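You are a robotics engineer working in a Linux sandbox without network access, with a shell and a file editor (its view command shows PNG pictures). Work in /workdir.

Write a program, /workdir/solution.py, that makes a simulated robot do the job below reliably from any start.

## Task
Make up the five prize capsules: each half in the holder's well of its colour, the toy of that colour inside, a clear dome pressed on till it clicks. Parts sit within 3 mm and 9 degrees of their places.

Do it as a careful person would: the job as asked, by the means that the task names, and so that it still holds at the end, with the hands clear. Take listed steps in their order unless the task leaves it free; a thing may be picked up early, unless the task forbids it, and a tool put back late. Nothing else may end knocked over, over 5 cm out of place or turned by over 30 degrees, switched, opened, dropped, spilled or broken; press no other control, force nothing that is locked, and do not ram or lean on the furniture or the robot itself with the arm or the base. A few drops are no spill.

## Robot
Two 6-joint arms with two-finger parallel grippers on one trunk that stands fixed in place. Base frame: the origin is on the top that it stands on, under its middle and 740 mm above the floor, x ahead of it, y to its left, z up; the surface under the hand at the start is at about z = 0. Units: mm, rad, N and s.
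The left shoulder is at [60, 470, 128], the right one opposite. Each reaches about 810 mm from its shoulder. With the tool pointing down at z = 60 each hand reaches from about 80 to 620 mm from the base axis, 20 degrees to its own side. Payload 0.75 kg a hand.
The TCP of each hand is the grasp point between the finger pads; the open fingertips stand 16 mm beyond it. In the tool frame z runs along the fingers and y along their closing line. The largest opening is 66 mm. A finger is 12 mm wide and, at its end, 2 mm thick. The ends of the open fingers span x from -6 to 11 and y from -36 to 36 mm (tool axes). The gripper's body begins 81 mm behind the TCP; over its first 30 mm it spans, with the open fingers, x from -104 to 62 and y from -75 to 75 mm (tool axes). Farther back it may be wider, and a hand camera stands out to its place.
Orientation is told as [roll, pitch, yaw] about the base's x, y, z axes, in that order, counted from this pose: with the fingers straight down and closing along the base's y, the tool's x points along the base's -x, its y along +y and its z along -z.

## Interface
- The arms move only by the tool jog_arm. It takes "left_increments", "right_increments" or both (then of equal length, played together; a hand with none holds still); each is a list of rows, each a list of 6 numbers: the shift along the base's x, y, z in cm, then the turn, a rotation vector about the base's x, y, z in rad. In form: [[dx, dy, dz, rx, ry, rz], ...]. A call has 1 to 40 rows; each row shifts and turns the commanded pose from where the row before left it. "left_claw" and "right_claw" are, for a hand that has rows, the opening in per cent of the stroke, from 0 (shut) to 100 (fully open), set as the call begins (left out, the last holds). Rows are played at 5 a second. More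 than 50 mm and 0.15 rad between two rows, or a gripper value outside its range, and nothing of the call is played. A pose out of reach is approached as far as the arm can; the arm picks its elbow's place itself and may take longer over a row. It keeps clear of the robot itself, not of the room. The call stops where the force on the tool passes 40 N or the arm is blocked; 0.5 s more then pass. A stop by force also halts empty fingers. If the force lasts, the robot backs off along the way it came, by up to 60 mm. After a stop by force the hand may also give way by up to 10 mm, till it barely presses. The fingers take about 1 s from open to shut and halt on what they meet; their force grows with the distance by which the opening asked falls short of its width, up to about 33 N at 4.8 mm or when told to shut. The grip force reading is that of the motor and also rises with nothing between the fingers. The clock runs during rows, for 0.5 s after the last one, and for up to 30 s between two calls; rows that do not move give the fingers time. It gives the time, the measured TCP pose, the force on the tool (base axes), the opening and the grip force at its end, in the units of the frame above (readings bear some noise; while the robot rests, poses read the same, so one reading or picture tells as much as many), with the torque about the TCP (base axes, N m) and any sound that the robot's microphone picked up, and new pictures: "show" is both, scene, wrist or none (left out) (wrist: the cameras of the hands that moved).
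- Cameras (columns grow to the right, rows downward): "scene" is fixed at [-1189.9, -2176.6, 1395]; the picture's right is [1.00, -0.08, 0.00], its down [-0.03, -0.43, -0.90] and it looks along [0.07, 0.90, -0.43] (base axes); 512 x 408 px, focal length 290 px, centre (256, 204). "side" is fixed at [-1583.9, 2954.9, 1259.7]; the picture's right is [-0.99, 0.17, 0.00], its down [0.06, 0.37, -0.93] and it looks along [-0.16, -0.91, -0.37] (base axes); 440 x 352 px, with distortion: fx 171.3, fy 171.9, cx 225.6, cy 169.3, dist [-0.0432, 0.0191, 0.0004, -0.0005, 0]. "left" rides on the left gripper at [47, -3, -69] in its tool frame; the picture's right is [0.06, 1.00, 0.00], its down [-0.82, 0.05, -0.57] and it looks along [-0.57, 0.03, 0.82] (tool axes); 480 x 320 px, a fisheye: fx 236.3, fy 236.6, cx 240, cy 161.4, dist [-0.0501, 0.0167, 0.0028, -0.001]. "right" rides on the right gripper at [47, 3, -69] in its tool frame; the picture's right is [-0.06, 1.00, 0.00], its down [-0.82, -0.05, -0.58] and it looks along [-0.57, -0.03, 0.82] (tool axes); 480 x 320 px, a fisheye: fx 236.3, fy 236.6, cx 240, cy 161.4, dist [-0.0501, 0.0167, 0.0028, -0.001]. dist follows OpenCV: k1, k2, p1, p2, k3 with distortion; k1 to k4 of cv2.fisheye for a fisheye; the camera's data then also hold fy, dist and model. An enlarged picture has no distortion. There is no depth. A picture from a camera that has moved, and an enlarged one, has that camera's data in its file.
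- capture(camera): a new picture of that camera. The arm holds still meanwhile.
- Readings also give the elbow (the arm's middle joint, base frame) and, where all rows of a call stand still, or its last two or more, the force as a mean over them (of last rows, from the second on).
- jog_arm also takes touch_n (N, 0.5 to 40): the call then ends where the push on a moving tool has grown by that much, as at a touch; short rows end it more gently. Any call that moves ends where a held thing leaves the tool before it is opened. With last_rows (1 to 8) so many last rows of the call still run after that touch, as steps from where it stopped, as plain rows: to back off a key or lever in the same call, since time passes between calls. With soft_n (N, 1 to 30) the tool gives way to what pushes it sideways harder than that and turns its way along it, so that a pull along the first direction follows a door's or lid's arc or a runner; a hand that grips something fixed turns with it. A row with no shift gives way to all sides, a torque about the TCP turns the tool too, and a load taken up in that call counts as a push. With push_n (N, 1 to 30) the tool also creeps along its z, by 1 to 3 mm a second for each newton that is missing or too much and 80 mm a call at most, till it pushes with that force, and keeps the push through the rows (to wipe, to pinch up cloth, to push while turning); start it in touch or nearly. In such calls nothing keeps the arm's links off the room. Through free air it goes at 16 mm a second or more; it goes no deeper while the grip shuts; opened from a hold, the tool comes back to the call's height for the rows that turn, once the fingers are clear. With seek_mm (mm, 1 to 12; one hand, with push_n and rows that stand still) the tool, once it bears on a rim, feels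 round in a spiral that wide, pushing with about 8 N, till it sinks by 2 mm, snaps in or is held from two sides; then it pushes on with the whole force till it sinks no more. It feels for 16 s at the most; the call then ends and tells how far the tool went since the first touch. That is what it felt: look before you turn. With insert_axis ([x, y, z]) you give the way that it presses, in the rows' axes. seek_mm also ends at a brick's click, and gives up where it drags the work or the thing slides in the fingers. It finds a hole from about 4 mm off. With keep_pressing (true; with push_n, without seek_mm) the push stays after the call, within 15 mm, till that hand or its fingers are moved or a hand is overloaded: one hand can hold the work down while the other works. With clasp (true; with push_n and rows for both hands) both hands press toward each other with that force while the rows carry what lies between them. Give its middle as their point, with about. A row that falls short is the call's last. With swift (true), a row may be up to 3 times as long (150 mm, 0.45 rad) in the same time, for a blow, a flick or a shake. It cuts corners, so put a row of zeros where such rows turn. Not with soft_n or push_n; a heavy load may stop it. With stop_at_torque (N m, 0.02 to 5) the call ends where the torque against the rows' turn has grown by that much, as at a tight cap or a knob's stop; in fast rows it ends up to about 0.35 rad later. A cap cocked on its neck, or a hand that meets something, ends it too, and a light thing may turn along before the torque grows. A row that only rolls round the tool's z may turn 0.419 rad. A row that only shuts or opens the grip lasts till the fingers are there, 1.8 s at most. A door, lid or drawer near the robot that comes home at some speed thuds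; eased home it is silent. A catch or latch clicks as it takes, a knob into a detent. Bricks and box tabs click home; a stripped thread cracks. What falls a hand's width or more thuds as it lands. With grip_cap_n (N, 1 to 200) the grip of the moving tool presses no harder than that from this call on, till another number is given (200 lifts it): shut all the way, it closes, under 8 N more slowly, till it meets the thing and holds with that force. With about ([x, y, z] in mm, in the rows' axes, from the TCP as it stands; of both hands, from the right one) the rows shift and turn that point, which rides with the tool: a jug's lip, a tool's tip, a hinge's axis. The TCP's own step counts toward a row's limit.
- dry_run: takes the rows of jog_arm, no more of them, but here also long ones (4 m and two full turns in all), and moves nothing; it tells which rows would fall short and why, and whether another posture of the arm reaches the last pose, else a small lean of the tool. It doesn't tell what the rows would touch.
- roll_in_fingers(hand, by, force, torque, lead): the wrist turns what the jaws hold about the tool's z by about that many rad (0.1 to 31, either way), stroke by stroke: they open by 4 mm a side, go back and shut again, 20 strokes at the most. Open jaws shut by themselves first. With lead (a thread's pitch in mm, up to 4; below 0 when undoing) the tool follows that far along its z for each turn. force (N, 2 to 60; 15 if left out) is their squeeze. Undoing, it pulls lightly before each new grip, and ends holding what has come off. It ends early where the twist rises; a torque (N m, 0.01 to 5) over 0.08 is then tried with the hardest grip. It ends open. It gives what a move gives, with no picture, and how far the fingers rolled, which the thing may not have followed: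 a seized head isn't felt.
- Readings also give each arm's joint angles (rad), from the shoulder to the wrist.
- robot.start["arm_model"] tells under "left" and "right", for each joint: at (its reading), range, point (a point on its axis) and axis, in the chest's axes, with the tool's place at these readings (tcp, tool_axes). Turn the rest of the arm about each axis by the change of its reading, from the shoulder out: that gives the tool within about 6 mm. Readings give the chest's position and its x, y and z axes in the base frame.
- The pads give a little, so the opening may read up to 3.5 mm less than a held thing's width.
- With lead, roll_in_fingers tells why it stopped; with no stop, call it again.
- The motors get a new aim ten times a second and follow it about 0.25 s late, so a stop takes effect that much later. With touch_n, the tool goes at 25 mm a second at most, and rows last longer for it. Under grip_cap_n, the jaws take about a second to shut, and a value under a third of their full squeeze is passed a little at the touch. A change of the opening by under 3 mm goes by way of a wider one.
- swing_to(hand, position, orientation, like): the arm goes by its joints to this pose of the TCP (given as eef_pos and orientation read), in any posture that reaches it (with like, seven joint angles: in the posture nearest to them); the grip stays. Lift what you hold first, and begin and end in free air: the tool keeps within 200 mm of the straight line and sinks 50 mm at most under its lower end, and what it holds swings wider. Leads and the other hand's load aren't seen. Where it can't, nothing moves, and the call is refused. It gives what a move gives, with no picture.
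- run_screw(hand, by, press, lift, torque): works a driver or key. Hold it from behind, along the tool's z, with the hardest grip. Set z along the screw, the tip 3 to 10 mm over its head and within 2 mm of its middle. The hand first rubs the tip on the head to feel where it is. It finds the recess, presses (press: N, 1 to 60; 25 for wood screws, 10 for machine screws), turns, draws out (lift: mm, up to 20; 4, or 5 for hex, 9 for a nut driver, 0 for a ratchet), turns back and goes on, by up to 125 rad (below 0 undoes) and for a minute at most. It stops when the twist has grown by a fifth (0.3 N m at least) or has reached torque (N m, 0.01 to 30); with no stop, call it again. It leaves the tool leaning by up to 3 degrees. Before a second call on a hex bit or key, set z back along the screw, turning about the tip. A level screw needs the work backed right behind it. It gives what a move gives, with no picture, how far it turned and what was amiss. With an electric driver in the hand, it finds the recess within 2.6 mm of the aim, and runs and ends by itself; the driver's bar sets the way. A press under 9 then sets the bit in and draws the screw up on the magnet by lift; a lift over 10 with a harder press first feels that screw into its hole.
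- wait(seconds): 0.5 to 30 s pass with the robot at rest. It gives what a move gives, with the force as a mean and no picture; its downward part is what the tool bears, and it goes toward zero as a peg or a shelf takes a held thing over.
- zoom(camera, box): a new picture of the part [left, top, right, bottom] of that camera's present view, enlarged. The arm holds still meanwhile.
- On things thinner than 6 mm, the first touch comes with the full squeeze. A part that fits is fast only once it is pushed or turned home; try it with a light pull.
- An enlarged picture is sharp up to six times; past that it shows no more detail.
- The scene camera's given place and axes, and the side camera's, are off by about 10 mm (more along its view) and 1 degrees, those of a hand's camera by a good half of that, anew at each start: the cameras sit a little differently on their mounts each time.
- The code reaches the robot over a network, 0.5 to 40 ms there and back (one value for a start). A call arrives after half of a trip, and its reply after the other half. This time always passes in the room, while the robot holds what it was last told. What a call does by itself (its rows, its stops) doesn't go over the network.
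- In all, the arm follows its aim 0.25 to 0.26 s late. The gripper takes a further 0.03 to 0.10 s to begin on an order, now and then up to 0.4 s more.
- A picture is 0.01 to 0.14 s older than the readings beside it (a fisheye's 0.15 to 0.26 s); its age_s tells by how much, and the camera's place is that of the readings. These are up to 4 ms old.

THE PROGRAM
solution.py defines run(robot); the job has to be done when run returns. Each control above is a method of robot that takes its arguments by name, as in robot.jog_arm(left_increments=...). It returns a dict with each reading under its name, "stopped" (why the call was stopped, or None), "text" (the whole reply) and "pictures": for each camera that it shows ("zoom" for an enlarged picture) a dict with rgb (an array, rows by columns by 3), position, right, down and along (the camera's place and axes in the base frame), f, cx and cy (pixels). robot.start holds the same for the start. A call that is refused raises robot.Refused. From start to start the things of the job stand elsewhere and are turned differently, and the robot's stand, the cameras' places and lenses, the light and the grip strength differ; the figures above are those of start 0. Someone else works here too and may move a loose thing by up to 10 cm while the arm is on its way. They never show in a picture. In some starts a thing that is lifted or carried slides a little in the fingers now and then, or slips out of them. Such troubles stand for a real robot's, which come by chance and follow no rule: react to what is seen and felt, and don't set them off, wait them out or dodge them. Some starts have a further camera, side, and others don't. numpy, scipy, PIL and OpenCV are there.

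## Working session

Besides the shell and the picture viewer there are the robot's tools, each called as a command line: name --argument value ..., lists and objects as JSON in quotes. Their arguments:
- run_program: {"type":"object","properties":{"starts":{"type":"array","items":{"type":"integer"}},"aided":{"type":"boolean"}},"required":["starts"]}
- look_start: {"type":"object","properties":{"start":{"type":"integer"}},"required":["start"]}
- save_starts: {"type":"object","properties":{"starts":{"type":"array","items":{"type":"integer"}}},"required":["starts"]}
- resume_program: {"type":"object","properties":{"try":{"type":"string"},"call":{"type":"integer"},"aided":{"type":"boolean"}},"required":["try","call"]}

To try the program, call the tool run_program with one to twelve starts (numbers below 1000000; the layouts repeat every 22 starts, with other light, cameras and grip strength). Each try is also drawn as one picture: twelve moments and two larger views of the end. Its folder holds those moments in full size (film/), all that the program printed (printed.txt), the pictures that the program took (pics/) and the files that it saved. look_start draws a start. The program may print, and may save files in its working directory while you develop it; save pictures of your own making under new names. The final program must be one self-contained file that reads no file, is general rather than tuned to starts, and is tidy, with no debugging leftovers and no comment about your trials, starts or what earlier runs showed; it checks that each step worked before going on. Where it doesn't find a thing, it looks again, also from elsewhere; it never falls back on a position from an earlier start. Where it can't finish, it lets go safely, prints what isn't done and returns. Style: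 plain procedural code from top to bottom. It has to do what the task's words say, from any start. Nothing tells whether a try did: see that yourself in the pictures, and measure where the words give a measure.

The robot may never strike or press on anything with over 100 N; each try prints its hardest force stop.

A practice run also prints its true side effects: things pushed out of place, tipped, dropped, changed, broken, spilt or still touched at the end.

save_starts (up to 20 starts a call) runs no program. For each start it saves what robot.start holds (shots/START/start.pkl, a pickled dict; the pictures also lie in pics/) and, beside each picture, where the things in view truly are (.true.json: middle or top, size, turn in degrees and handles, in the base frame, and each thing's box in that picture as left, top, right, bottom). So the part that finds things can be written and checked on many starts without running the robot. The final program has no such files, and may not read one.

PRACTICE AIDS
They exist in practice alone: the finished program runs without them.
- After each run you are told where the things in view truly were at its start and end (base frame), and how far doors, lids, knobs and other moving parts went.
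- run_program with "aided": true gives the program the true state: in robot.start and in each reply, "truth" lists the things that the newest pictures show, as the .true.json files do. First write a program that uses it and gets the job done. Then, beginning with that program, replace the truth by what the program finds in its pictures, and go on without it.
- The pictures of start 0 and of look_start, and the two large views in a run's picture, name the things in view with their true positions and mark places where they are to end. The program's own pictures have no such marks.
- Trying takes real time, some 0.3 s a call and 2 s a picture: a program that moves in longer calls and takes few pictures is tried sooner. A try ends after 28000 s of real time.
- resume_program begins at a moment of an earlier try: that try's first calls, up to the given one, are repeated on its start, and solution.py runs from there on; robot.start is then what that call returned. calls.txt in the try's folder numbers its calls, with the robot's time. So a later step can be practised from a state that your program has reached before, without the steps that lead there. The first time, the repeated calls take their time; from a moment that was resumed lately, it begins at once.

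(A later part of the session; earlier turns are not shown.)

```bash
cd /workdir/dev; ls -la . src; cat src/10_head.py src/20_geom.py
```

```text
.:
total 5652
drwxr-xr-x 3 agent agent    4096 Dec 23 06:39 .
drwxr-xr-x 8 agent agent    4096 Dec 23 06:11 ..
-rw-r--r-- 1 agent agent 1903312 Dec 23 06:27 005_start0.fit
-rw-r--r-- 1 agent agent 1903288 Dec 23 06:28 005_start13.fit
-rw-r--r-- 1 agent agent 1903424 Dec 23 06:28 005_start5.fit
-rw-r--r-- 1 agent agent    1967 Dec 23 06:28 cal.py
-rw-r--r-- 1 agent agent    1492 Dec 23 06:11 e2.py
-rw-r--r-- 1 agent agent    1580 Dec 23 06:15 e3.py
-rw-r--r-- 1 agent agent     763 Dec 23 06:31 fin.py
-rw-r--r-- 1 agent agent    2124 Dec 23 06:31 fin2.py
-rw-r--r-- 1 agent agent     970 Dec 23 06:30 fr.py
-rw-r--r-- 1 agent agent    1212 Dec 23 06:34 fr2.py
-rw-r--r-- 1 agent agent    1162 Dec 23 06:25 geo.py
-rw-r--r-- 1 agent agent    1873 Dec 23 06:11 head.py
-rw-r--r-- 1 agent agent    4228 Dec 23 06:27 hfit.py
-rw-r--r-- 1 agent agent    1112 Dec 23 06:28 kin.py
-rw-r--r-- 1 agent agent     780 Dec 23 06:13 mont.py
-rw-r--r-- 1 agent agent     672 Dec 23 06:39 replay.py
drwxr-xr-x 2 agent agent    4096 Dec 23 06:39 src
-rw-r--r-- 1 agent agent    2166 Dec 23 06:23 vis.py

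src:
total 48
drwxr-xr-x 2 agent agent  4096 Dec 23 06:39 .
drwxr-xr-x 3 agent agent  4096 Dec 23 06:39 ..
-rw-r--r-- 1 agent agent  1143 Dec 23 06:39 10_head.py
-rw-r--r-- 1 agent agent  7452 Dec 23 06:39 20_geom.py
-rw-r--r-- 1 agent agent  5180 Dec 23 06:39 30_view.py
-rw-r--r-- 1 agent agent 11102 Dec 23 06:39 40_holder.py
-rw-r--r-- 1 agent agent  1165 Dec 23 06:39 90_rec.py
-rw-r--r-- 1 agent agent  3950 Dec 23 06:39 x1.py
"""Make up five prize capsules: halves into their wells, toys inside, domes pressed on.

The arms' readings are several degrees off, so each arm first calibrates itself on the
holder with its hand camera. Every part is then found, measured from close by, gripped,
measured again in the fingers and set in its place. Units are mm, rad and N.
"""
import cv2
import numpy as np
from scipy.optimize import least_squares

HANDS = ("left", "right")
UP = np.array([0.0, 0.0, 1.0])

# Colours, once the table is made grey: lowest hue, highest hue, least saturation.
COLOURS = {"red": (-9, 12, 0.5), "yellow": (34, 58, 0.55), "green": (88, 132, 0.38),
           "blue": (212, 232, 0.44), "pink": (-38, -10, 0.33)}

# The holder, in its own frame: x along the row of wells, origin on the table.
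HOLDER_SIZE = np.array([340.0, 90.0, 27.0])
WELL_PITCH = 66.0
RING_RADIUS = 30.45

# The hand, in the tool frame.
FINGERS_DOWN = np.diag([-1.0, 1.0, -1.0])
OPEN_GAP = 66.0
TIP = np.array([2.5, 0.0, 16.0])
JOINTS = [0, 1, 3, 4, 5, 6]
SLACK = np.array([3.2, 10.5, 8.0, 0.0, 4.0, 0.0]) * 1e-3   # half of each joint's dead band
WIDE_VIEW = [60, 0, 420, 320]


# ---------------------------------------------------------------- geometry

def turn(vector):
    return cv2.Rodrigues(np.array(vector, float))[0]


def turn_vector(rotation):
    return cv2.Rodrigues(np.ascontiguousarray(rotation))[0].ravel()


def frame(rotation, origin):
    pose = np.eye(4)
    pose[:3, :3], pose[:3, 3] = rotation, origin
    return pose


def frame_of_axes(axes, origin):
    u, _, vt = np.linalg.svd(np.array(axes, float).T)
    return frame(u @ vt, origin)


def nudge(six):
    """The pose of a rotation vector followed by a shift."""
    return frame(turn(six[:3]), six[3:6])


def flat_frame(x, y, yaw):
    return frame(turn(UP * yaw), [x, y, 0.0])


def inverse(pose):
    return frame(pose[:3, :3].T, -pose[:3, :3].T @ pose[:3, 3])


def carry(pose, points):
    return np.asarray(points, float) @ pose[:3, :3].T + pose[:3, 3]


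def shifted(pose, shift):
    return frame(pose[:3, :3], pose[:3, 3] + shift)


def between(a, b, share):
    rotation = turn(turn_vector(b[:3, :3] @ a[:3, :3].T) * share) @ a[:3, :3]
    return frame(rotation, a[:3, 3] + (b[:3, 3] - a[:3, 3]) * share)


def unit(vectors):
    return vectors / (np.linalg.norm(vectors, axis=-1, keepdims=True) + 1e-12)


def wrap(angle):
    return (angle + np.pi) % (2 * np.pi) - np.pi


def circle(count):
    angles = np.arange(count) * 2 * np.pi / count
    return np.c_[np.cos(angles), np.sin(angles), np.zeros(count)]


def hand_pose(tip, yaw, lean=0.0):
    """Tool pose with the fingertips at tip. The camera faces along yaw; with lean the fingers do too."""
    rotation = turn(UP * yaw) @ turn([0, -lean, 0]) @ FINGERS_DOWN
    return frame(rotation, np.asarray(tip, float) - rotation @ TIP)


# ---------------------------------------------------------------- arms

def make_arm(start, hand):
    model = start["arm_model"][hand]
    chest = np.array(start["chest position"])
    points = np.array(model["point"])[JOINTS] + chest
    tool = frame_of_axes(model["tool_axes"], np.array(model["tcp"]) + chest)
    arm = {"name": hand, "at": np.array(model["at"])[JOINTS], "points": points, "tool": tool,
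           "axes": unit(np.array(model["axis"])[JOINTS]), "shoulder": points[1],
           "side": np.sign(points[1, 1]), "wrist": np.linalg.norm(points[4] - tool[:3, 3]),
           "stretch": np.linalg.norm(points[2] - points[1]) + np.linalg.norm(points[4] - points[2]),
           "offsets": np.zeros(6), "slack": np.zeros(6), "white": None, "sightings": []}
    take_readings(arm, start)
    picture = start["pictures"][hand]
    camera = frame_of_axes([picture["right"], picture["down"], picture["along"]], picture["position"])
    arm["given_mount"] = inverse(forward(arm, arm["joints"])[0]) @ camera
    arm["mount"] = arm["given_mount"]
    arm["lens"] = {key: picture[key] for key in ("f", "cx", "cy")}
    return arm


def forward(arm, joints):
    """Tool pose and Jacobian at these joint angles."""
    pose, points, axes = np.eye(4), [], []
    for axis, point, angle in zip(arm["axes"], arm["points"], joints - arm["at"]):
        points.append(carry(pose, point))
        axes.append(pose[:3, :3] @ axis)
        rotation = turn(axis * angle)
        pose = pose @ frame(rotation, point - rotation @ point)
    pose = pose @ arm["tool"]
    return pose, np.hstack([np.cross(axes, pose[:3, 3] - np.array(points)), axes]).T


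def solve_joints(arm, goal, joints):
    joints = np.array(joints, float)
    for _ in range(30):
        pose, jacobian = forward(arm, joints)
        error = np.r_[goal[:3, 3] - pose[:3, 3], turn_vector(goal[:3, :3] @ pose[:3, :3].T)]
        if np.abs(error[:3]).max() < 0.01 and np.abs(error[3:]).max() < 5e-5:
            break
        step = np.linalg.lstsq(jacobian, error, rcond=None)[0]
        joints += step / max(1.0, np.abs(step).max() / 0.3)
    return joints


def take_readings(arm, reply):
    hand = arm["name"]
    roll, pitch, yaw = reply[hand + "_orientation"]
    rotation = turn(UP * yaw) @ turn([0, pitch, 0]) @ turn([roll, 0, 0]) @ FINGERS_DOWN
    rough = np.array(reply[hand + "_joint angles"])[JOINTS]
    arm["joints"] = solve_joints(arm, frame(rotation, reply[hand + "_eef_pos"]), rough)
    arm["gap"] = reply[hand + "_finger_gap"]


def tool_pose(arm):
    """Where the tool truly is, as far as the calibration knows."""
    return forward(arm, arm["joints"] + arm["offsets"])[0]


def bearing(arm, point):
    return np.arctan2(point[1] - arm["shoulder"][1], point[0] - arm["shoulder"][0])


def spare_reach(arm, pose):
    """How much farther the arm could stretch at this pose, keeping its elbow a little bent."""
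    wrist = pose[:3, 3] - pose[:3, 2] * arm["wrist"]
    return arm["stretch"] - 12 - np.linalg.norm(wrist - arm["shoulder"])


def within_reach(arm, pose):
    """The pose, drawn toward the shoulder as far as is needed to reach it."""
    inward = unit((arm["shoulder"] - pose[:3, 3]) * [1, 1, 0])
    while spare_reach(arm, pose) < 0 and np.linalg.norm((arm["shoulder"] - pose[:3, 3])[:2]) > 200:
        pose = shifted(pose, inward * 3)
    return pose


def jog(robot, arm, rows, **options):
    reply = robot.jog_arm(**{arm["name"] + "_increments": rows}, **options)
    take_readings(arm, reply)
    return reply


def move(robot, arm, goal, stride=30.0, rest=1, gap=None, **options):
    """Go straight to a true tool pose, taking up the slack of the joints that turn back."""
    start, before = tool_pose(arm), arm["joints"]
    distance = np.linalg.norm(goal[:3, 3] - start[:3, 3])
    angle = np.linalg.norm(turn_vector(goal[:3, :3] @ start[:3, :3].T))
    count = int(min(max(1, np.ceil(distance / stride), np.ceil(angle / 0.11)), 38 - rest))
    path = [before]
    for row in range(1, count + 1):
        joints = solve_joints(arm, between(start, goal, row / count), path[-1] + arm["offsets"])
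        path.append(joints - arm["offsets"])
    aims, slack = [forward(arm, before)[0]], arm["slack"]
    for last, joints in zip(path, path[1:]):
        wanted = np.where(np.abs(joints - last) > 7e-4, np.sign(joints - last) * SLACK, slack)
        slack = slack + np.clip(wanted - slack, -0.021, 0.021)
        aims.append(forward(arm, joints + slack - arm["slack"])[0])
    rows = []
    for a, b in zip(aims, aims[1:]):
        row = np.r_[(b[:3, 3] - a[:3, 3]) / 10, turn_vector(b[:3, :3] @ a[:3, :3].T)]
        parts = int(np.ceil(max(np.linalg.norm(row[:3]) / 4.9, np.linalg.norm(row[3:]) / 0.149, 1e-6)))
        rows += [(row / parts).tolist()] * parts
    if gap is not None:
        options[arm["name"] + "_claw"] = float(np.clip(100 * gap / OPEN_GAP, 0, 100))
    reply = jog(robot, arm, (rows + [[0.0] * 6] * rest)[:40], **options)
    lag = slack + path[-1] - arm["joints"] if distance < 40 else slack * 0.7
    arm["slack"] = np.zeros(6) if reply["stopped"] else np.clip(lag, -SLACK, SLACK)
    return reply


def settle(robot, arm, goal, tolerance=0.8, tries=6):
    """Creep up on a pose until the fingertips are within tolerance. Gives the error left."""
    for attempt in range(tries + 1):
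        error = np.linalg.norm((carry(tool_pose(arm), TIP) - carry(goal, TIP)) * [1, 1, 0.5])
        if error < tolerance or attempt == tries:
            return error
        move(robot, arm, goal, stride=6.0)


def set_gap(robot, arm, gap, **options):
    rows = [[0.0] * 6] * int(3 + abs(gap - arm["gap"]) / 14)
    return jog(robot, arm, rows, **{arm["name"] + "_claw": float(np.clip(100 * gap / OPEN_GAP, 0, 100))}, **options)
```

```bash
cd /workdir/dev; cat src/30_view.py src/40_holder.py
```

```text
# ---------------------------------------------------------------- pictures

def take_view(robot, arm, box=WIDE_VIEW):
    picture = robot.zoom(camera=arm["name"], box=[float(side) for side in box])["pictures"]["zoom"]
    view = {"arm": arm, "joints": arm["joints"], "gap": arm["gap"], "rgb": picture["rgb"],
            "f": picture["f"], "centre": np.array([picture["cx"], picture["cy"]])}
    return place_view(view)


def place_view(view):
    """Set the view's tool and camera poses from the arm's present calibration."""
    arm = view["arm"]
    view["tool"] = forward(arm, view["joints"] + arm["offsets"])[0]
    view["camera"] = view["tool"] @ arm["mount"]
    return view


def view_of(robot, arm, point, radius):
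    """An enlarged picture of the ball of this radius about a point."""
    local = carry(inverse(tool_pose(arm) @ arm["mount"]), point)
    off_axis = np.arctan2(np.hypot(*local[:2]), local[2])
    lens = arm["lens"]
    middle = unit(local[:2]) * lens["f"] * off_axis * (1 - 0.045 * off_axis ** 2) + [lens["cx"], lens["cy"]]
    half = np.clip(lens["f"] * np.arctan(radius / np.linalg.norm(local)), 40, 150)
    middle = np.clip(middle, [half, half], [480 - half, 320 - half])
    return take_view(robot, arm, np.r_[middle - half, middle + half])


def pixels(view, local):
    return local[..., :2] / np.maximum(local[..., 2:], 1e-3) * view["f"] + view["centre"]


def project(view, points):
    return pixels(view, carry(inverse(view["camera"]), points))


def rays(view, spots):
    """Directions, in the base frame, in which these pixels look."""
    flat = (np.asarray(spots, float) - view["centre"]) / view["f"]
    return unit(np.concatenate([flat, np.ones_like(flat[..., :1])], -1)) @ view["camera"][:3, :3].T


def on_plane(view, spots, height):
    origin, directions = view["camera"][:3, 3], rays(view, spots)
    return origin + directions * ((height - origin[2]) / np.minimum(directions[..., 2:], -1e-3))


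def sample(image, spots):
    """The image's values at these pixels; nan outside it."""
    spots = np.clip(spots, -10, 5000).astype(np.float32)
    return cv2.remap(image, np.ascontiguousarray(spots[..., 0]), np.ascontiguousarray(spots[..., 1]),
                     cv2.INTER_LINEAR, borderMode=cv2.BORDER_CONSTANT, borderValue=(np.nan,) * 4)


def measure_white(views):
    """The table's colour as this camera sees it: the commonest tint below the hand."""
    found = []
    for view in views:
        rows, columns = np.mgrid[0:480:6, 0:480:6]
        spots = np.dstack([columns, rows])
        under = (rays(view, spots)[..., 2] < -0.8) & (finger_mask(view)[rows, columns] == 0)
        found.append(view["rgb"][rows[under], columns[under]].astype(np.float32) + 0.5)
    found = np.vstack(found)
    white = np.median(found, 0)
    for _ in range(3):
        tint = found / white
        white = np.median(found[np.ptp(tint, axis=1) < 0.08 * tint.max(1)], 0)
    return white.astype(np.float32)


def balanced(view, blur=0.6):
    """The picture with the table made grey and about as bright as 1."""
    return cv2.GaussianBlur(view["rgb"].astype(np.float32) + 0.5, (0, 0), blur) / view["arm"]["white"]


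def colour_masks(image):
    hsv = cv2.cvtColor(np.nan_to_num(image), cv2.COLOR_RGB2HSV)
    hue = (hsv[..., 0] + 60) % 360 - 60
    return {name: (hue > low) & (hue < high) & (hsv[..., 1] > least) & (hsv[..., 2] > 0.3)
            for name, (low, high, least) in COLOURS.items()}


def finger_mask(view, margin=1.5):
    """Pixels that the hand's own fingers may cover."""
    mask = np.zeros(view["rgb"].shape[:2], np.uint8)
    to_camera = inverse(view["arm"]["mount"])
    for side in (-1, 1):
        corners = [[x, side * (view["gap"] / 2 + y), z]
                   for z, low, high, thick in ((16 + margin, -3, 8, 2), (-35, -11.5, 29, 23), (-52, -14, 30, 30))
                   for x in (low - margin, high + margin) for y in (0.6 - margin, thick + margin)]
        spots = np.clip(pixels(view, carry(to_camera, corners)), -2e4, 2e4)
        cv2.fillConvexPoly(mask, cv2.convexHull(spots.astype(np.int32)), 1)
    return mask


def edge_profiles(view, image, local, outward, along, reach):
    """Colour profiles across the edges of a model given in the camera's frame."""
    spots = pixels(view, local)
    tangent = unit(pixels(view, local + along * 0.1) - spots)
    normals = np.c_[-tangent[:, 1], tangent[:, 0]]
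    normals *= np.sign(((pixels(view, local + outward * 0.1) - spots) * normals).sum(1))[:, None]
    steps = np.arange(-reach - 2, reach + 2.1, 0.5)
    return spots, normals, steps[4:-4], sample(image, spots[:, None] + steps[:, None] * normals[:, None])


def strongest_edges(steps, rise, allowed, least):
    """Per profile: whether it has a clear allowed rise, and where that lies."""
    rise = np.nan_to_num(rise)
    rows = np.arange(len(rise))
    peak = np.clip((rise * allowed).argmax(1), 1, rise.shape[1] - 2)
    before, top, after = rise[rows, peak - 1], rise[rows, peak], rise[rows, peak + 1]
    found = allowed[rows, peak] & (top > least) & (top >= before) & (top >= after)
    return found, steps[peak] + 0.25 * (before - after) / np.minimum(before - 2 * top + after, -1e-6)


# ---------------------------------------------------------------- holder and calibration

def holder_edges():
    """Points on the rings' outer edges and round the holder's top, their normals and their well (5: none)."""
    points, normals, wells = [], [], []
    for well in range(5):
        points.append(circle(48) * RING_RADIUS + well_in_holder(well, HOLDER_SIZE[2]))
        normals.append(circle(48))
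        wells += [well] * 48
    for normal in circle(4).round():
        along = np.cross(UP, normal)
        length = abs(along @ HOLDER_SIZE) - 10
        spread = np.linspace(-0.5, 0.5, int(length / 7))[:, None] * length
        points.append(normal * HOLDER_SIZE / 2 + along * spread + UP * (HOLDER_SIZE[2] - 0.2))
        normals.append(np.tile(normal, (len(spread), 1)))
        wells += [5] * len(spread)
    return np.vstack(points), np.vstack(normals), np.array(wells)


def well_in_holder(well, height=0.0):
    return np.array([(well - 2) * WELL_PITCH, 0.0, height])


def find_rings(view):
    """The middle pixel of each colour's ring: a blob of its size that lies on the bright holder."""
    image, fingers, rings = balanced(view), finger_mask(view, 6.0), {}
    for colour, mask in colour_masks(image).items():
        mask = cv2.morphologyEx(mask.astype(np.uint8), cv2.MORPH_CLOSE, np.ones((3, 3)))
        for contour in cv2.findContours(mask, cv2.RETR_EXTERNAL, cv2.CHAIN_APPROX_NONE)[0]:
            hull = cv2.convexHull(contour)[:, 0]
            if len(contour) < 30 or hull.min() < 2 or hull.max() > 477 or fingers[hull[:, 1], hull[:, 0]].any():
                continue
            outline = on_plane(view, hull, HOLDER_SIZE[2])[:, :2].astype(np.float32)
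            middle, sides, _ = cv2.minAreaRect(outline)
            if not 42 < min(sides) <= max(sides) < 95:
                continue
            middle = np.r_[middle, HOLDER_SIZE[2]]
            around = sample(image, project(view, middle + circle(32) * (max(sides) / 2 + 3))[None])[0]
            warm = (around[:, 0] > 1.07 * around[:, 2]) & (around[:, 0] < 1.6 * around[:, 2]) & (around[:, 2] > 0.9)
            if warm.mean() > 0.6:
                rings[colour] = project(view, middle)
    return rings


def order_of_wells(views):
    """The wells' colours from one end of the holder to the other, or None."""
    for view in views:
        rings = find_rings(view)
        if len(rings) == 5:
            places = on_plane(view, list(rings.values()), HOLDER_SIZE[2])[:, :2]
            _, spread, axes = np.linalg.svd(places - places.mean(0))
            if spread[1] < 0.08 * spread[0]:
                return [list(rings)[index] for index in np.argsort(places @ axes[0])]
    return None


def guess_holder(view, order):
    """A rough pose of the holder in the camera's frame from the rings in view, or None."""
    rings = find_rings(view)
    if len(rings) < 3:
        return None
    model = np.array([well_in_holder(order.index(colour), HOLDER_SIZE[2]) for colour in rings])
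    spots = np.array(list(rings.values()))
    places = on_plane(view, spots, HOLDER_SIZE[2])[:, :2]
    axis, middle = np.polyfit(model[:, 0], places, 1)
    guess = inverse(view["camera"]) @ flat_frame(*middle, np.arctan2(axis[1], axis[0]))
    fit = least_squares(lambda six: np.r_[(pixels(view, carry(guess @ nudge(six), model)) - spots).ravel(),
                                          six[:2] / 0.06], np.zeros(6), x_scale=[0.01] * 3 + [1] * 3)
    return guess @ nudge(fit.x) if np.abs(fit.fun[:-2]).max() < 3 else None


def behind_posts(eye, points, posts):
    """Which points are hidden from the eye by upright cylinders (x, y, radius, bottom, top)."""
    hidden = np.zeros(len(points), bool)
    for x, y, radius, bottom, top in posts:
        heights = np.linspace(bottom, top, 9)[:, None]
        share = (heights - points[:, 2]) / (eye[2] - points[:, 2])
        passing = points[:, :2] + share[..., None] * (eye - points)[:, :2]
        hidden |= ((np.linalg.norm(passing - [x, y], axis=2) < radius) & (share > 0)).any(0)
    return hidden


def fit_holder(view, order, guess, posts=(), reaches=(7, 4, 2), pull=0.0):
    """Fit the holder's pose in the camera's frame to its edges. Gives the pose and the edges found.

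    pull holds the tilt near the guess; posts, in the holder's frame, hide edges behind them.
    """
    points, normals, wells = holder_edges()
    image, fingers, pose = balanced(view), finger_mask(view, 3.0).astype(np.float32), guess
    six = np.zeros(6)
    for reach in reaches:
        local = carry(pose, points)
        spots, across, steps, profiles = edge_profiles(
            view, image, local, normals @ pose[:3, :3].T, np.cross(UP, normals) @ pose[:3, :3].T, reach)
        pale = profiles.min(2)
        masks = colour_masks(profiles)
        plain = profiles.max(2) < 1.55 * pale
        inside = np.where((wells == 5)[:, None], plain, False)
        for well, colour in enumerate(order):
            inside[wells == well] = masks[colour][wells == well]
        sign = np.where(wells == 5, -1, 1)[:, None]
        rise = sign * (pale[:, 5:-3] - pale[:, 3:-5]) / np.fmax(pale[:, 8:], pale[:, :-8])
        found, offset = strongest_edges(steps, rise, inside[:, :-8] & plain[:, 8:], 0.05)
        found &= (sample(fingers, spots[None])[0] == 0) & (local[:, 2] > 20)
        found &= ~behind_posts(inverse(pose)[:3, 3], points, posts)
        if found.sum() < 30:
            return None, 0
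        edges = (spots + offset[:, None] * across)[found]

        def misfit(six):
            miss = ((pixels(view, carry(guess @ nudge(six), points[found])) - edges) * across[found]).sum(1)
            return np.r_[np.arcsinh(miss * 6 / reach) * reach / 6, six[:2] * pull]

        fit = least_squares(misfit, six, x_scale=[0.01] * 3 + [1] * 3)
        six, pose = fit.x, guess @ nudge(fit.x)
    return pose, int((np.abs(fit.fun[:-2]) < 0.4).sum())


def locate_fingertips(views):
    """The point between the open fingertips in the camera's frame, from the mean of like views."""
    view, given = views[0], inverse(views[0]["arm"]["given_mount"])
    image = np.log(np.mean([other["rgb"].mean(2) for other in views], 0).astype(np.float32) + 20)
    points, outward, along = [], [], []
    for side in (-1, 1):
        y = side * (view["gap"] / 2 + 0.6)
        for a, b, normal in (([7.5, y, 15.7], [-2.7, y, 16.4], [0, 0, 1]),
                             ([-2.7, y, 16.4], [-7.0, y, -10.6], [-1, 0, 0]),
                             ([7.5, y + side * 1.7, 15.7], [14.3, y + side * 8.0, -1.0], [1, side, 1])):
            points += list(np.linspace(a, b, 12)[2:-2])
            outward += [normal] * 8
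            along += [np.subtract(b, a)] * 8
    local = carry(given, points)
    outward, along = np.array(outward) @ given[:3, :3].T, unit(np.array(along)) @ given[:3, :3].T
    across = edge_profiles(view, image, local, outward, along, 1)[1]
    shift = np.zeros(3)
    for step, count, width in ((1.5, 10, 2.0), (0.5, 4, 1.0), (0.15, 5, 0.7)):
        grid = np.mgrid[-count:count + 1, -count:count + 1, -count:count + 1].reshape(3, -1).T
        trials = shift + grid * step
        spots = pixels(view, local + trials[:, None])
        rise = sample(image, spots + across * width) - sample(image, spots - across * width)
        shift = trials[np.nan_to_num(rise).mean(1).argmax()]
    return carry(given, TIP) + shift


def add_sighting(view, order):
    """Keep the holder's pose in this view for the calibration, if it is seen well."""
    guess = guess_holder(view, order)
    pose, count = (None, 0) if guess is None else fit_holder(view, order, guess)
    if count >= 130:
        view["arm"]["sightings"].append({"joints": view["joints"], "holder": pose})
    return count >= 130


def calibrate(arms):
    """Fit each arm's joint offsets and camera mount, and the holder's place, to all sightings.

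    Gives the holder's pose and each arm's median miss.
    """
    arms = [arm for arm in arms if arm["sightings"]]
    last = arms[0]["sightings"][-1]
    seen = forward(arms[0], last["joints"] + arms[0]["offsets"])[0] @ arms[0]["mount"] @ last["holder"]
    spread = np.r_[[0.06] * 6, [0.012] * 3, [5.0] * 3]
    middle = UP * HOLDER_SIZE[2]

    def misses(values):
        to_holder, result = inverse(flat_frame(*values[:3])), []
        for arm, own in zip(arms, values[3:].reshape(-1, 12)):
            mount, rows = arm["given_mount"] @ nudge(own[6:]), []
            for sighting in arm["sightings"]:
                error = to_holder @ forward(arm, sighting["joints"] + own[:6])[0] @ mount @ sighting["holder"]
                scale = max(1.0, np.linalg.norm(sighting["holder"][:3, 3]) / 220) ** 2
                rows.append(np.r_[(carry(error, middle) - middle) / 0.6,
                                  turn_vector(error[:3, :3]) / [0.008, 0.004, 0.002]] / scale)
            result.append((np.array(rows), (carry(mount, arm["tips"]) - TIP) / 0.3, own / spread))
        return result

    def misfit(values):
        return np.concatenate([np.r_[np.arcsinh(rows.ravel() / 2) * 2, tips, prior]
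                               for rows, tips, prior in misses(values)])

    values = np.r_[seen[:2, 3], np.arctan2(seen[1, 0], seen[0, 0])]
    for arm in arms:
        mount = inverse(arm["given_mount"]) @ arm["mount"]
        values = np.r_[values, arm["offsets"], turn_vector(mount[:3, :3]), mount[:3, 3]]
    scales = np.r_[10, 10, 0.05, np.tile(spread, len(arms))]
    values = least_squares(misfit, values, x_scale=scales, ftol=1e-4, max_nfev=25).x
    for arm, own in zip(arms, values[3:].reshape(-1, 12)):
        arm["offsets"], arm["mount"] = own[:6], arm["given_mount"] @ nudge(own[6:])
    return flat_frame(*values[:3]), [np.abs(rows).max(1) for rows, _, _ in misses(values)]


def park(robot, arm):
    """Take the hand up and out of the other arm's way."""
    pose = tool_pose(arm)
    if pose[2, 3] < 150:
        move(robot, arm, within_reach(arm, shifted(pose, UP * (170 - pose[2, 3]))))
    move(robot, arm, hand_pose(arm["shoulder"] * [1, 1, 0] + [190, 0, 230], 0.0))


def survey(robot, arm):
    """Wide pictures of this arm's side of the table, from above everything that stands on it."""
    views = []
    for x, y, yaw, lean in ((260, 440, 0.3, 0.0), (440, 400, 0.0, 0.1), (480, 290, -0.3, 0.25), (430, 120, -0.3, 0.3),
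                            (310, 70, 0.0, 0.0), (170, 40, -0.3, 0.0), (100, 150, -1.2, -0.1), (170, 260, -0.4, 0.0)):
        pose = hand_pose([x, y * arm["side"], 235], yaw * arm["side"], lean)
        move(robot, arm, within_reach(arm, pose), stride=45.0, rest=3)
        views.append(take_view(robot, arm))
    return views


def view_holder(robot, arm, middle, twist, lean, height, aside=0.0):
    """A wide picture of the holder with the hand turned and leant as asked."""
    heading = bearing(arm, middle)
    yaw = heading + twist
    tip = middle + UP * height + turn(UP * heading) @ [0, aside, 0] \
        - turn(UP * yaw) @ [np.tan(lean) * height + 10, 0, 0]
    move(robot, arm, within_reach(arm, hand_pose(tip, yaw, lean)), stride=40.0, rest=3)
    return take_view(robot, arm)
```

```bash
cd /workdir/dev; cat src/x1.py src/90_rec.py replay.py mont.py; cat ../runs/006_start22/dbg.txt | head -50; ls ../runs/006_start22 ../runs/006_start22/pics
```

```text
def true_things(o, name): return [t for t in o['truth'] if t['name']==name]
def setup(robot):
    arms=[make_arm(robot.start,h) for h in HANDS]
    for arm in arms: park(robot,arm)
    V={}
    for arm in arms:
        V[arm['name']]=survey(robot,arm); park(robot,arm)
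        arm['white']=measure_white(V[arm['name']]); arm['tips']=locate_fingertips(V[arm['name']])
        dbg('white',arm['white'],'tips',arm['tips']-carry(inverse(arm['given_mount']),TIP))
    views=V['left']+V['right']
    order=order_of_wells(views); dbg(order)
    dbg([add_sighting(v,order) for v in views])
    holder,m=calibrate(arms); dbg(holder[:2,3],*m)
    for arm in arms:
        mid=carry(holder,UP*27)
        for a in ((0,0,130),(0.8,0,90),(0.5,0.4,100),(-0.5,0.4,100),(-0.8,0,90),(-0.2,0.2,60)):
            v=view_holder(robot,arm,mid,*a); V[arm['name']].append(v); dbg(a,add_sighting(v,order))
        park(robot,arm)
        arm['tips']=locate_fingertips(V[arm['name']]);dbg('tips',arm['tips']-carry(inverse(arm['given_mount']),TIP))
    holder,m=calibrate(arms); dbg(holder[:2,3],np.degrees(np.arctan2(holder[1,0],holder[0,0])),*m)
    for arm in arms: dbg(np.degrees(arm['offsets']),arm['mount'][:3,3])
    return arms,holder,order,V
def run(robot):
    arms,holder,order,V=setup(robot)
    dbg(true_things(robot.start,'capsule holder'))
    for arm in arms:
        def go(tip,yaw,lean=0,tol=.8,**k):
            g=hand_pose(tip,yaw,lean); n=len(robot.log); o=move(robot,arm,g,**k); e0=carry(tool_pose(arm),TIP)-tip
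            e=settle(robot,arm,g,tol) if tol else 0
            dbg('go',np.array(tip),'first',e0,'last',carry(tool_pose(arm),TIP)-tip,len(robot.log)-n,np.array(robot.log[-1][2][arm['name']+'_wrist_force']),o['stopped']); return o
        def near(name):
            T=[t for t in robot.log[-1][2]['truth'] if t['name']==name] if robot.log[-1][2].get('truth') else true_things(robot.start,name)
            T=[t for t in T if t['foot_top_z'][0]<2 and t['centre'][1]*arm['side']>100]
            return np.array(min(T,key=lambda t:np.linalg.norm(np.array(t['centre'])-arm['shoulder']))['centre'])*[1,1,0]
        well=min(range(5),key=lambda w:np.linalg.norm(carry(holder,well_in_holder(w))-arm['shoulder']))
        W=carry(holder,well_in_holder(well)); wy=bearing(arm,W)
        for name,zg in(('capsule half',17),('capsule dome',3)):
            take_view(robot,arm)
            P=near(name); yaw=bearing(arm,P)
            go(P+UP*90,yaw,tol=0,gap=66); go(P+UP*60,yaw,tol=2,rest=3); view_of(robot,arm,P+UP*15,50)
            P=near(name)
            go(P+UP*40,yaw,stride=10); view_of(robot,arm,P+UP*15,45)
            go(P+UP*zg,yaw,stride=8); view_of(robot,arm,P+UP*15,45)
            o=set_gap(robot,arm,0,grip_cap_n=15); dbg(o['text']); view_of(robot,arm,P+UP*15,45)
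            go(P+UP*(zg+70),yaw,tol=0,stride=15,rest=3); view_of(robot,arm,P+UP*85,45)
            go(W+UP*(zg+80),wy,tol=2); go(W+UP*(zg+(35 if zg>10 else 55)),wy,stride=10); view_of(robot,arm,W+UP*50,55); take_view(robot,arm)
            if zg>10:
                o=go(W+UP*(zg+0),wy,tol=0,stride=3,touch_n=6); dbg(o['text']);view_of(robot,arm,W+UP*30,55)
            else:
                go(W+UP*(zg+46),wy,stride=4); view_of(robot,arm,W+UP*50,45)
                o=go(W+UP*(zg+25),wy,tol=0,stride=2,touch_n=5); dbg(o['text']);view_of(robot,arm,W+UP*50,45)
                for f in(8,15,25):
                    o=jog(robot,arm,[[0.]*6]*10,push_n=f); dbg(f,carry(tool_pose(arm),TIP)-W,o['text']);view_of(robot,arm,W+UP*50,45)
                    dbg([ (t['name'],t['centre'],t['tilt']) for t in robot.log[-1][2]['truth'] if np.hypot(*(np.array(t['centre'])-W)[:2])<30])
            set_gap(robot,arm,58)
            go(W+UP*100,wy,tol=0,stride=12,rest=3); view_of(robot,arm,W+UP*30,55)
            dbg(W,[ (t['name'],t['centre'],t['tilt'],t['foot_top_z']) for t in robot.log[-1][2]['truth'] if np.hypot(*(np.array(t['centre'])-W)[:2])<30])
        park(robot,arm)


# ================= development recorder =================
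import pickle as _pickle, time as _time, sys as _sys
class _Rec:
    def __init__(s, robot):
        s._r = robot; s.start = robot.start; s.Refused = robot.Refused; s.log = []; s.notes = []
        s._add('start', {}, robot.start)
    def _add(s, name, kw, o):
        o2 = dict(o)
        if o.get('pictures'):
            o2['pictures'] = {k: dict(p, rgb=cv2.imencode('.png', p['rgb'])[1]) for k, p in o['pictures'].items()}
        s.log.append((name, kw, o2))
    def __getattr__(s, name):
        def call(**kw):
            o = getattr(s._r, name)(**kw); s._add(name, kw, o); return o
        return call
_DBG = []
_REC = [None]
def dbg(*a):
    t = ' '.join(np.array2string(x, precision=2, suppress_small=True, max_line_width=200) if isinstance(x, np.ndarray) else ('%.2f' % x if isinstance(x, float) else str(x)) for x in a)
    _DBG.append('[%d] %s' % (len(_REC[0].log) - 1 if _REC[0] else 0, t))
_run = run
def run(robot):
    r = _REC[0] = _Rec(robot)
    try:
        _run(r)
    finally:
        _pickle.dump(r.log, open('log.pkl', 'wb')); open('dbg.txt', 'w').write('\n'.join(_DBG) + '\n')
import pickle,cv2,numpy as np,sys
class Done(Exception): pass
def load(run):
    L=pickle.load(open(f'/workdir/runs/{run}/log.pkl','rb'))
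    return L
def dec(o):
    o=dict(o)
    if o.get('pictures'): o['pictures']={k:dict(p,rgb=cv2.imdecode(p['rgb'],1)) for k,p in o['pictures'].items()}
    return o
class Fake:
    class Refused(Exception): pass
    def __init__(s,run):
        s.L=load(run);s.i=0;s.start=dec(s.L[0][2]);s.log=[s.L[0]]
    def __getattr__(s,name):
        def call(**kw):
            s.i+=1
            if s.i>=len(s.L) or s.L[s.i][0]!=name: raise Done(s.i)
            s.log.append(s.L[s.i])
            return dec(s.L[s.i][2])
        return call
import sys,cv2,numpy as np
def mont(files,out,cols=4,scale=1.0,label=True):
    ims=[cv2.imread(f) if isinstance(f,str) else f for f in files]
    H=max(i.shape[0] for i in ims);W=max(i.shape[1] for i in ims)
    o=[]
    for f,i in zip(files,ims):
        b=np.zeros((H,W,3),np.uint8);b[:i.shape[0],:i.shape[1]]=i
        if scale!=1:b=cv2.resize(b,None,fx=scale,fy=scale,interpolation=cv2.INTER_CUBIC if scale>1 else cv2.INTER_AREA)
        if label and isinstance(f,str): cv2.putText(b,f.split('/')[-1][:-4],(3,15),0,.5,(0,255,255),1)
        o.append(b)
    while len(o)%cols:o.append(o[0]*0)
    cv2.imwrite(out,np.vstack([np.hstack(o[i:i+cols]) for i in range(0,len(o),cols)]))
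if __name__=='__main__':
    mont(sys.argv[4:],sys.argv[1],int(sys.argv[2]),float(sys.argv[3]))
[19] white [116.5 114.5 114.5] tips [ 2.85  3.7  -1.3 ]
[36] white [139.5 120.5 110.5] tips [-2.15 -3.35 11.85]
[36] None
[36] [False, False, False, False, False, False, False, False, False, False, False, False, False, False, False, False]
../runs/006_start22:
calls.txt
dbg.txt
film
film.png
log.pkl
pics
printed.txt
solution.py

../runs/006_start22/pics:
000_left.json
000_left.png
000_right.json
000_right.png
000_scene.json
000_scene.png
000_side.json
000_side.png
005_zoom.json
005_zoom.png
007_zoom.json
007_zoom.png
010_zoom.json
010_zoom.png
012_zoom.json
012_zoom.png
014_zoom.json
014_zoom.png
017_zoom.json
017_zoom.png
019_zoom.json
019_zoom.png
022_zoom.json
022_zoom.png
025_zoom.json
025_zoom.png
028_zoom.json
028_zoom.png
030_zoom.json
030_zoom.png
032_zoom.json
032_zoom.png
035_zoom.json
035_zoom.png
037_zoom.json
037_zoom.png
039_zoom.json
039_zoom.png
042_zoom.json
042_zoom.png
```

```bash
cd /workdir/dev; python3 mont.py ../v/a.png 4 0.75 ../runs/006_start22/pics/0*_zoom.png; cat ../runs/006_start22/calls.txt | cut -c1-200 | head -50
```

```text
1 2.6 s jog_arm
2 6.2 s jog_arm
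3 7.9 s jog_arm
4 7.9 s zoom
5 10.1 s jog_arm
6 10.1 s zoom
7 12.0 s jog_arm
8 12.0 s zoom
9 14.0 s jog_arm
10 14.0 s zoom
11 15.9 s jog_arm
12 15.9 s zoom
13 17.9 s jog_arm
14 17.9 s zoom
15 20.9 s jog_arm
16 20.9 s zoom
17 23.6 s jog_arm
18 23.6 s zoom
19 26.0 s jog_arm
20 27.8 s jog_arm
21 27.9 s zoom
22 30.0 s jog_arm
23 30.0 s zoom
24 32.0 s jog_arm
25 32.0 s zoom
26 33.9 s jog_arm
27 33.9 s zoom
28 35.9 s jog_arm
29 35.9 s zoom
30 37.9 s jog_arm
31 37.9 s zoom
32 40.8 s jog_arm
33 40.9 s zoom
34 43.6 s jog_arm
35 43.6 s zoom
36 46.0 s jog_arm
```

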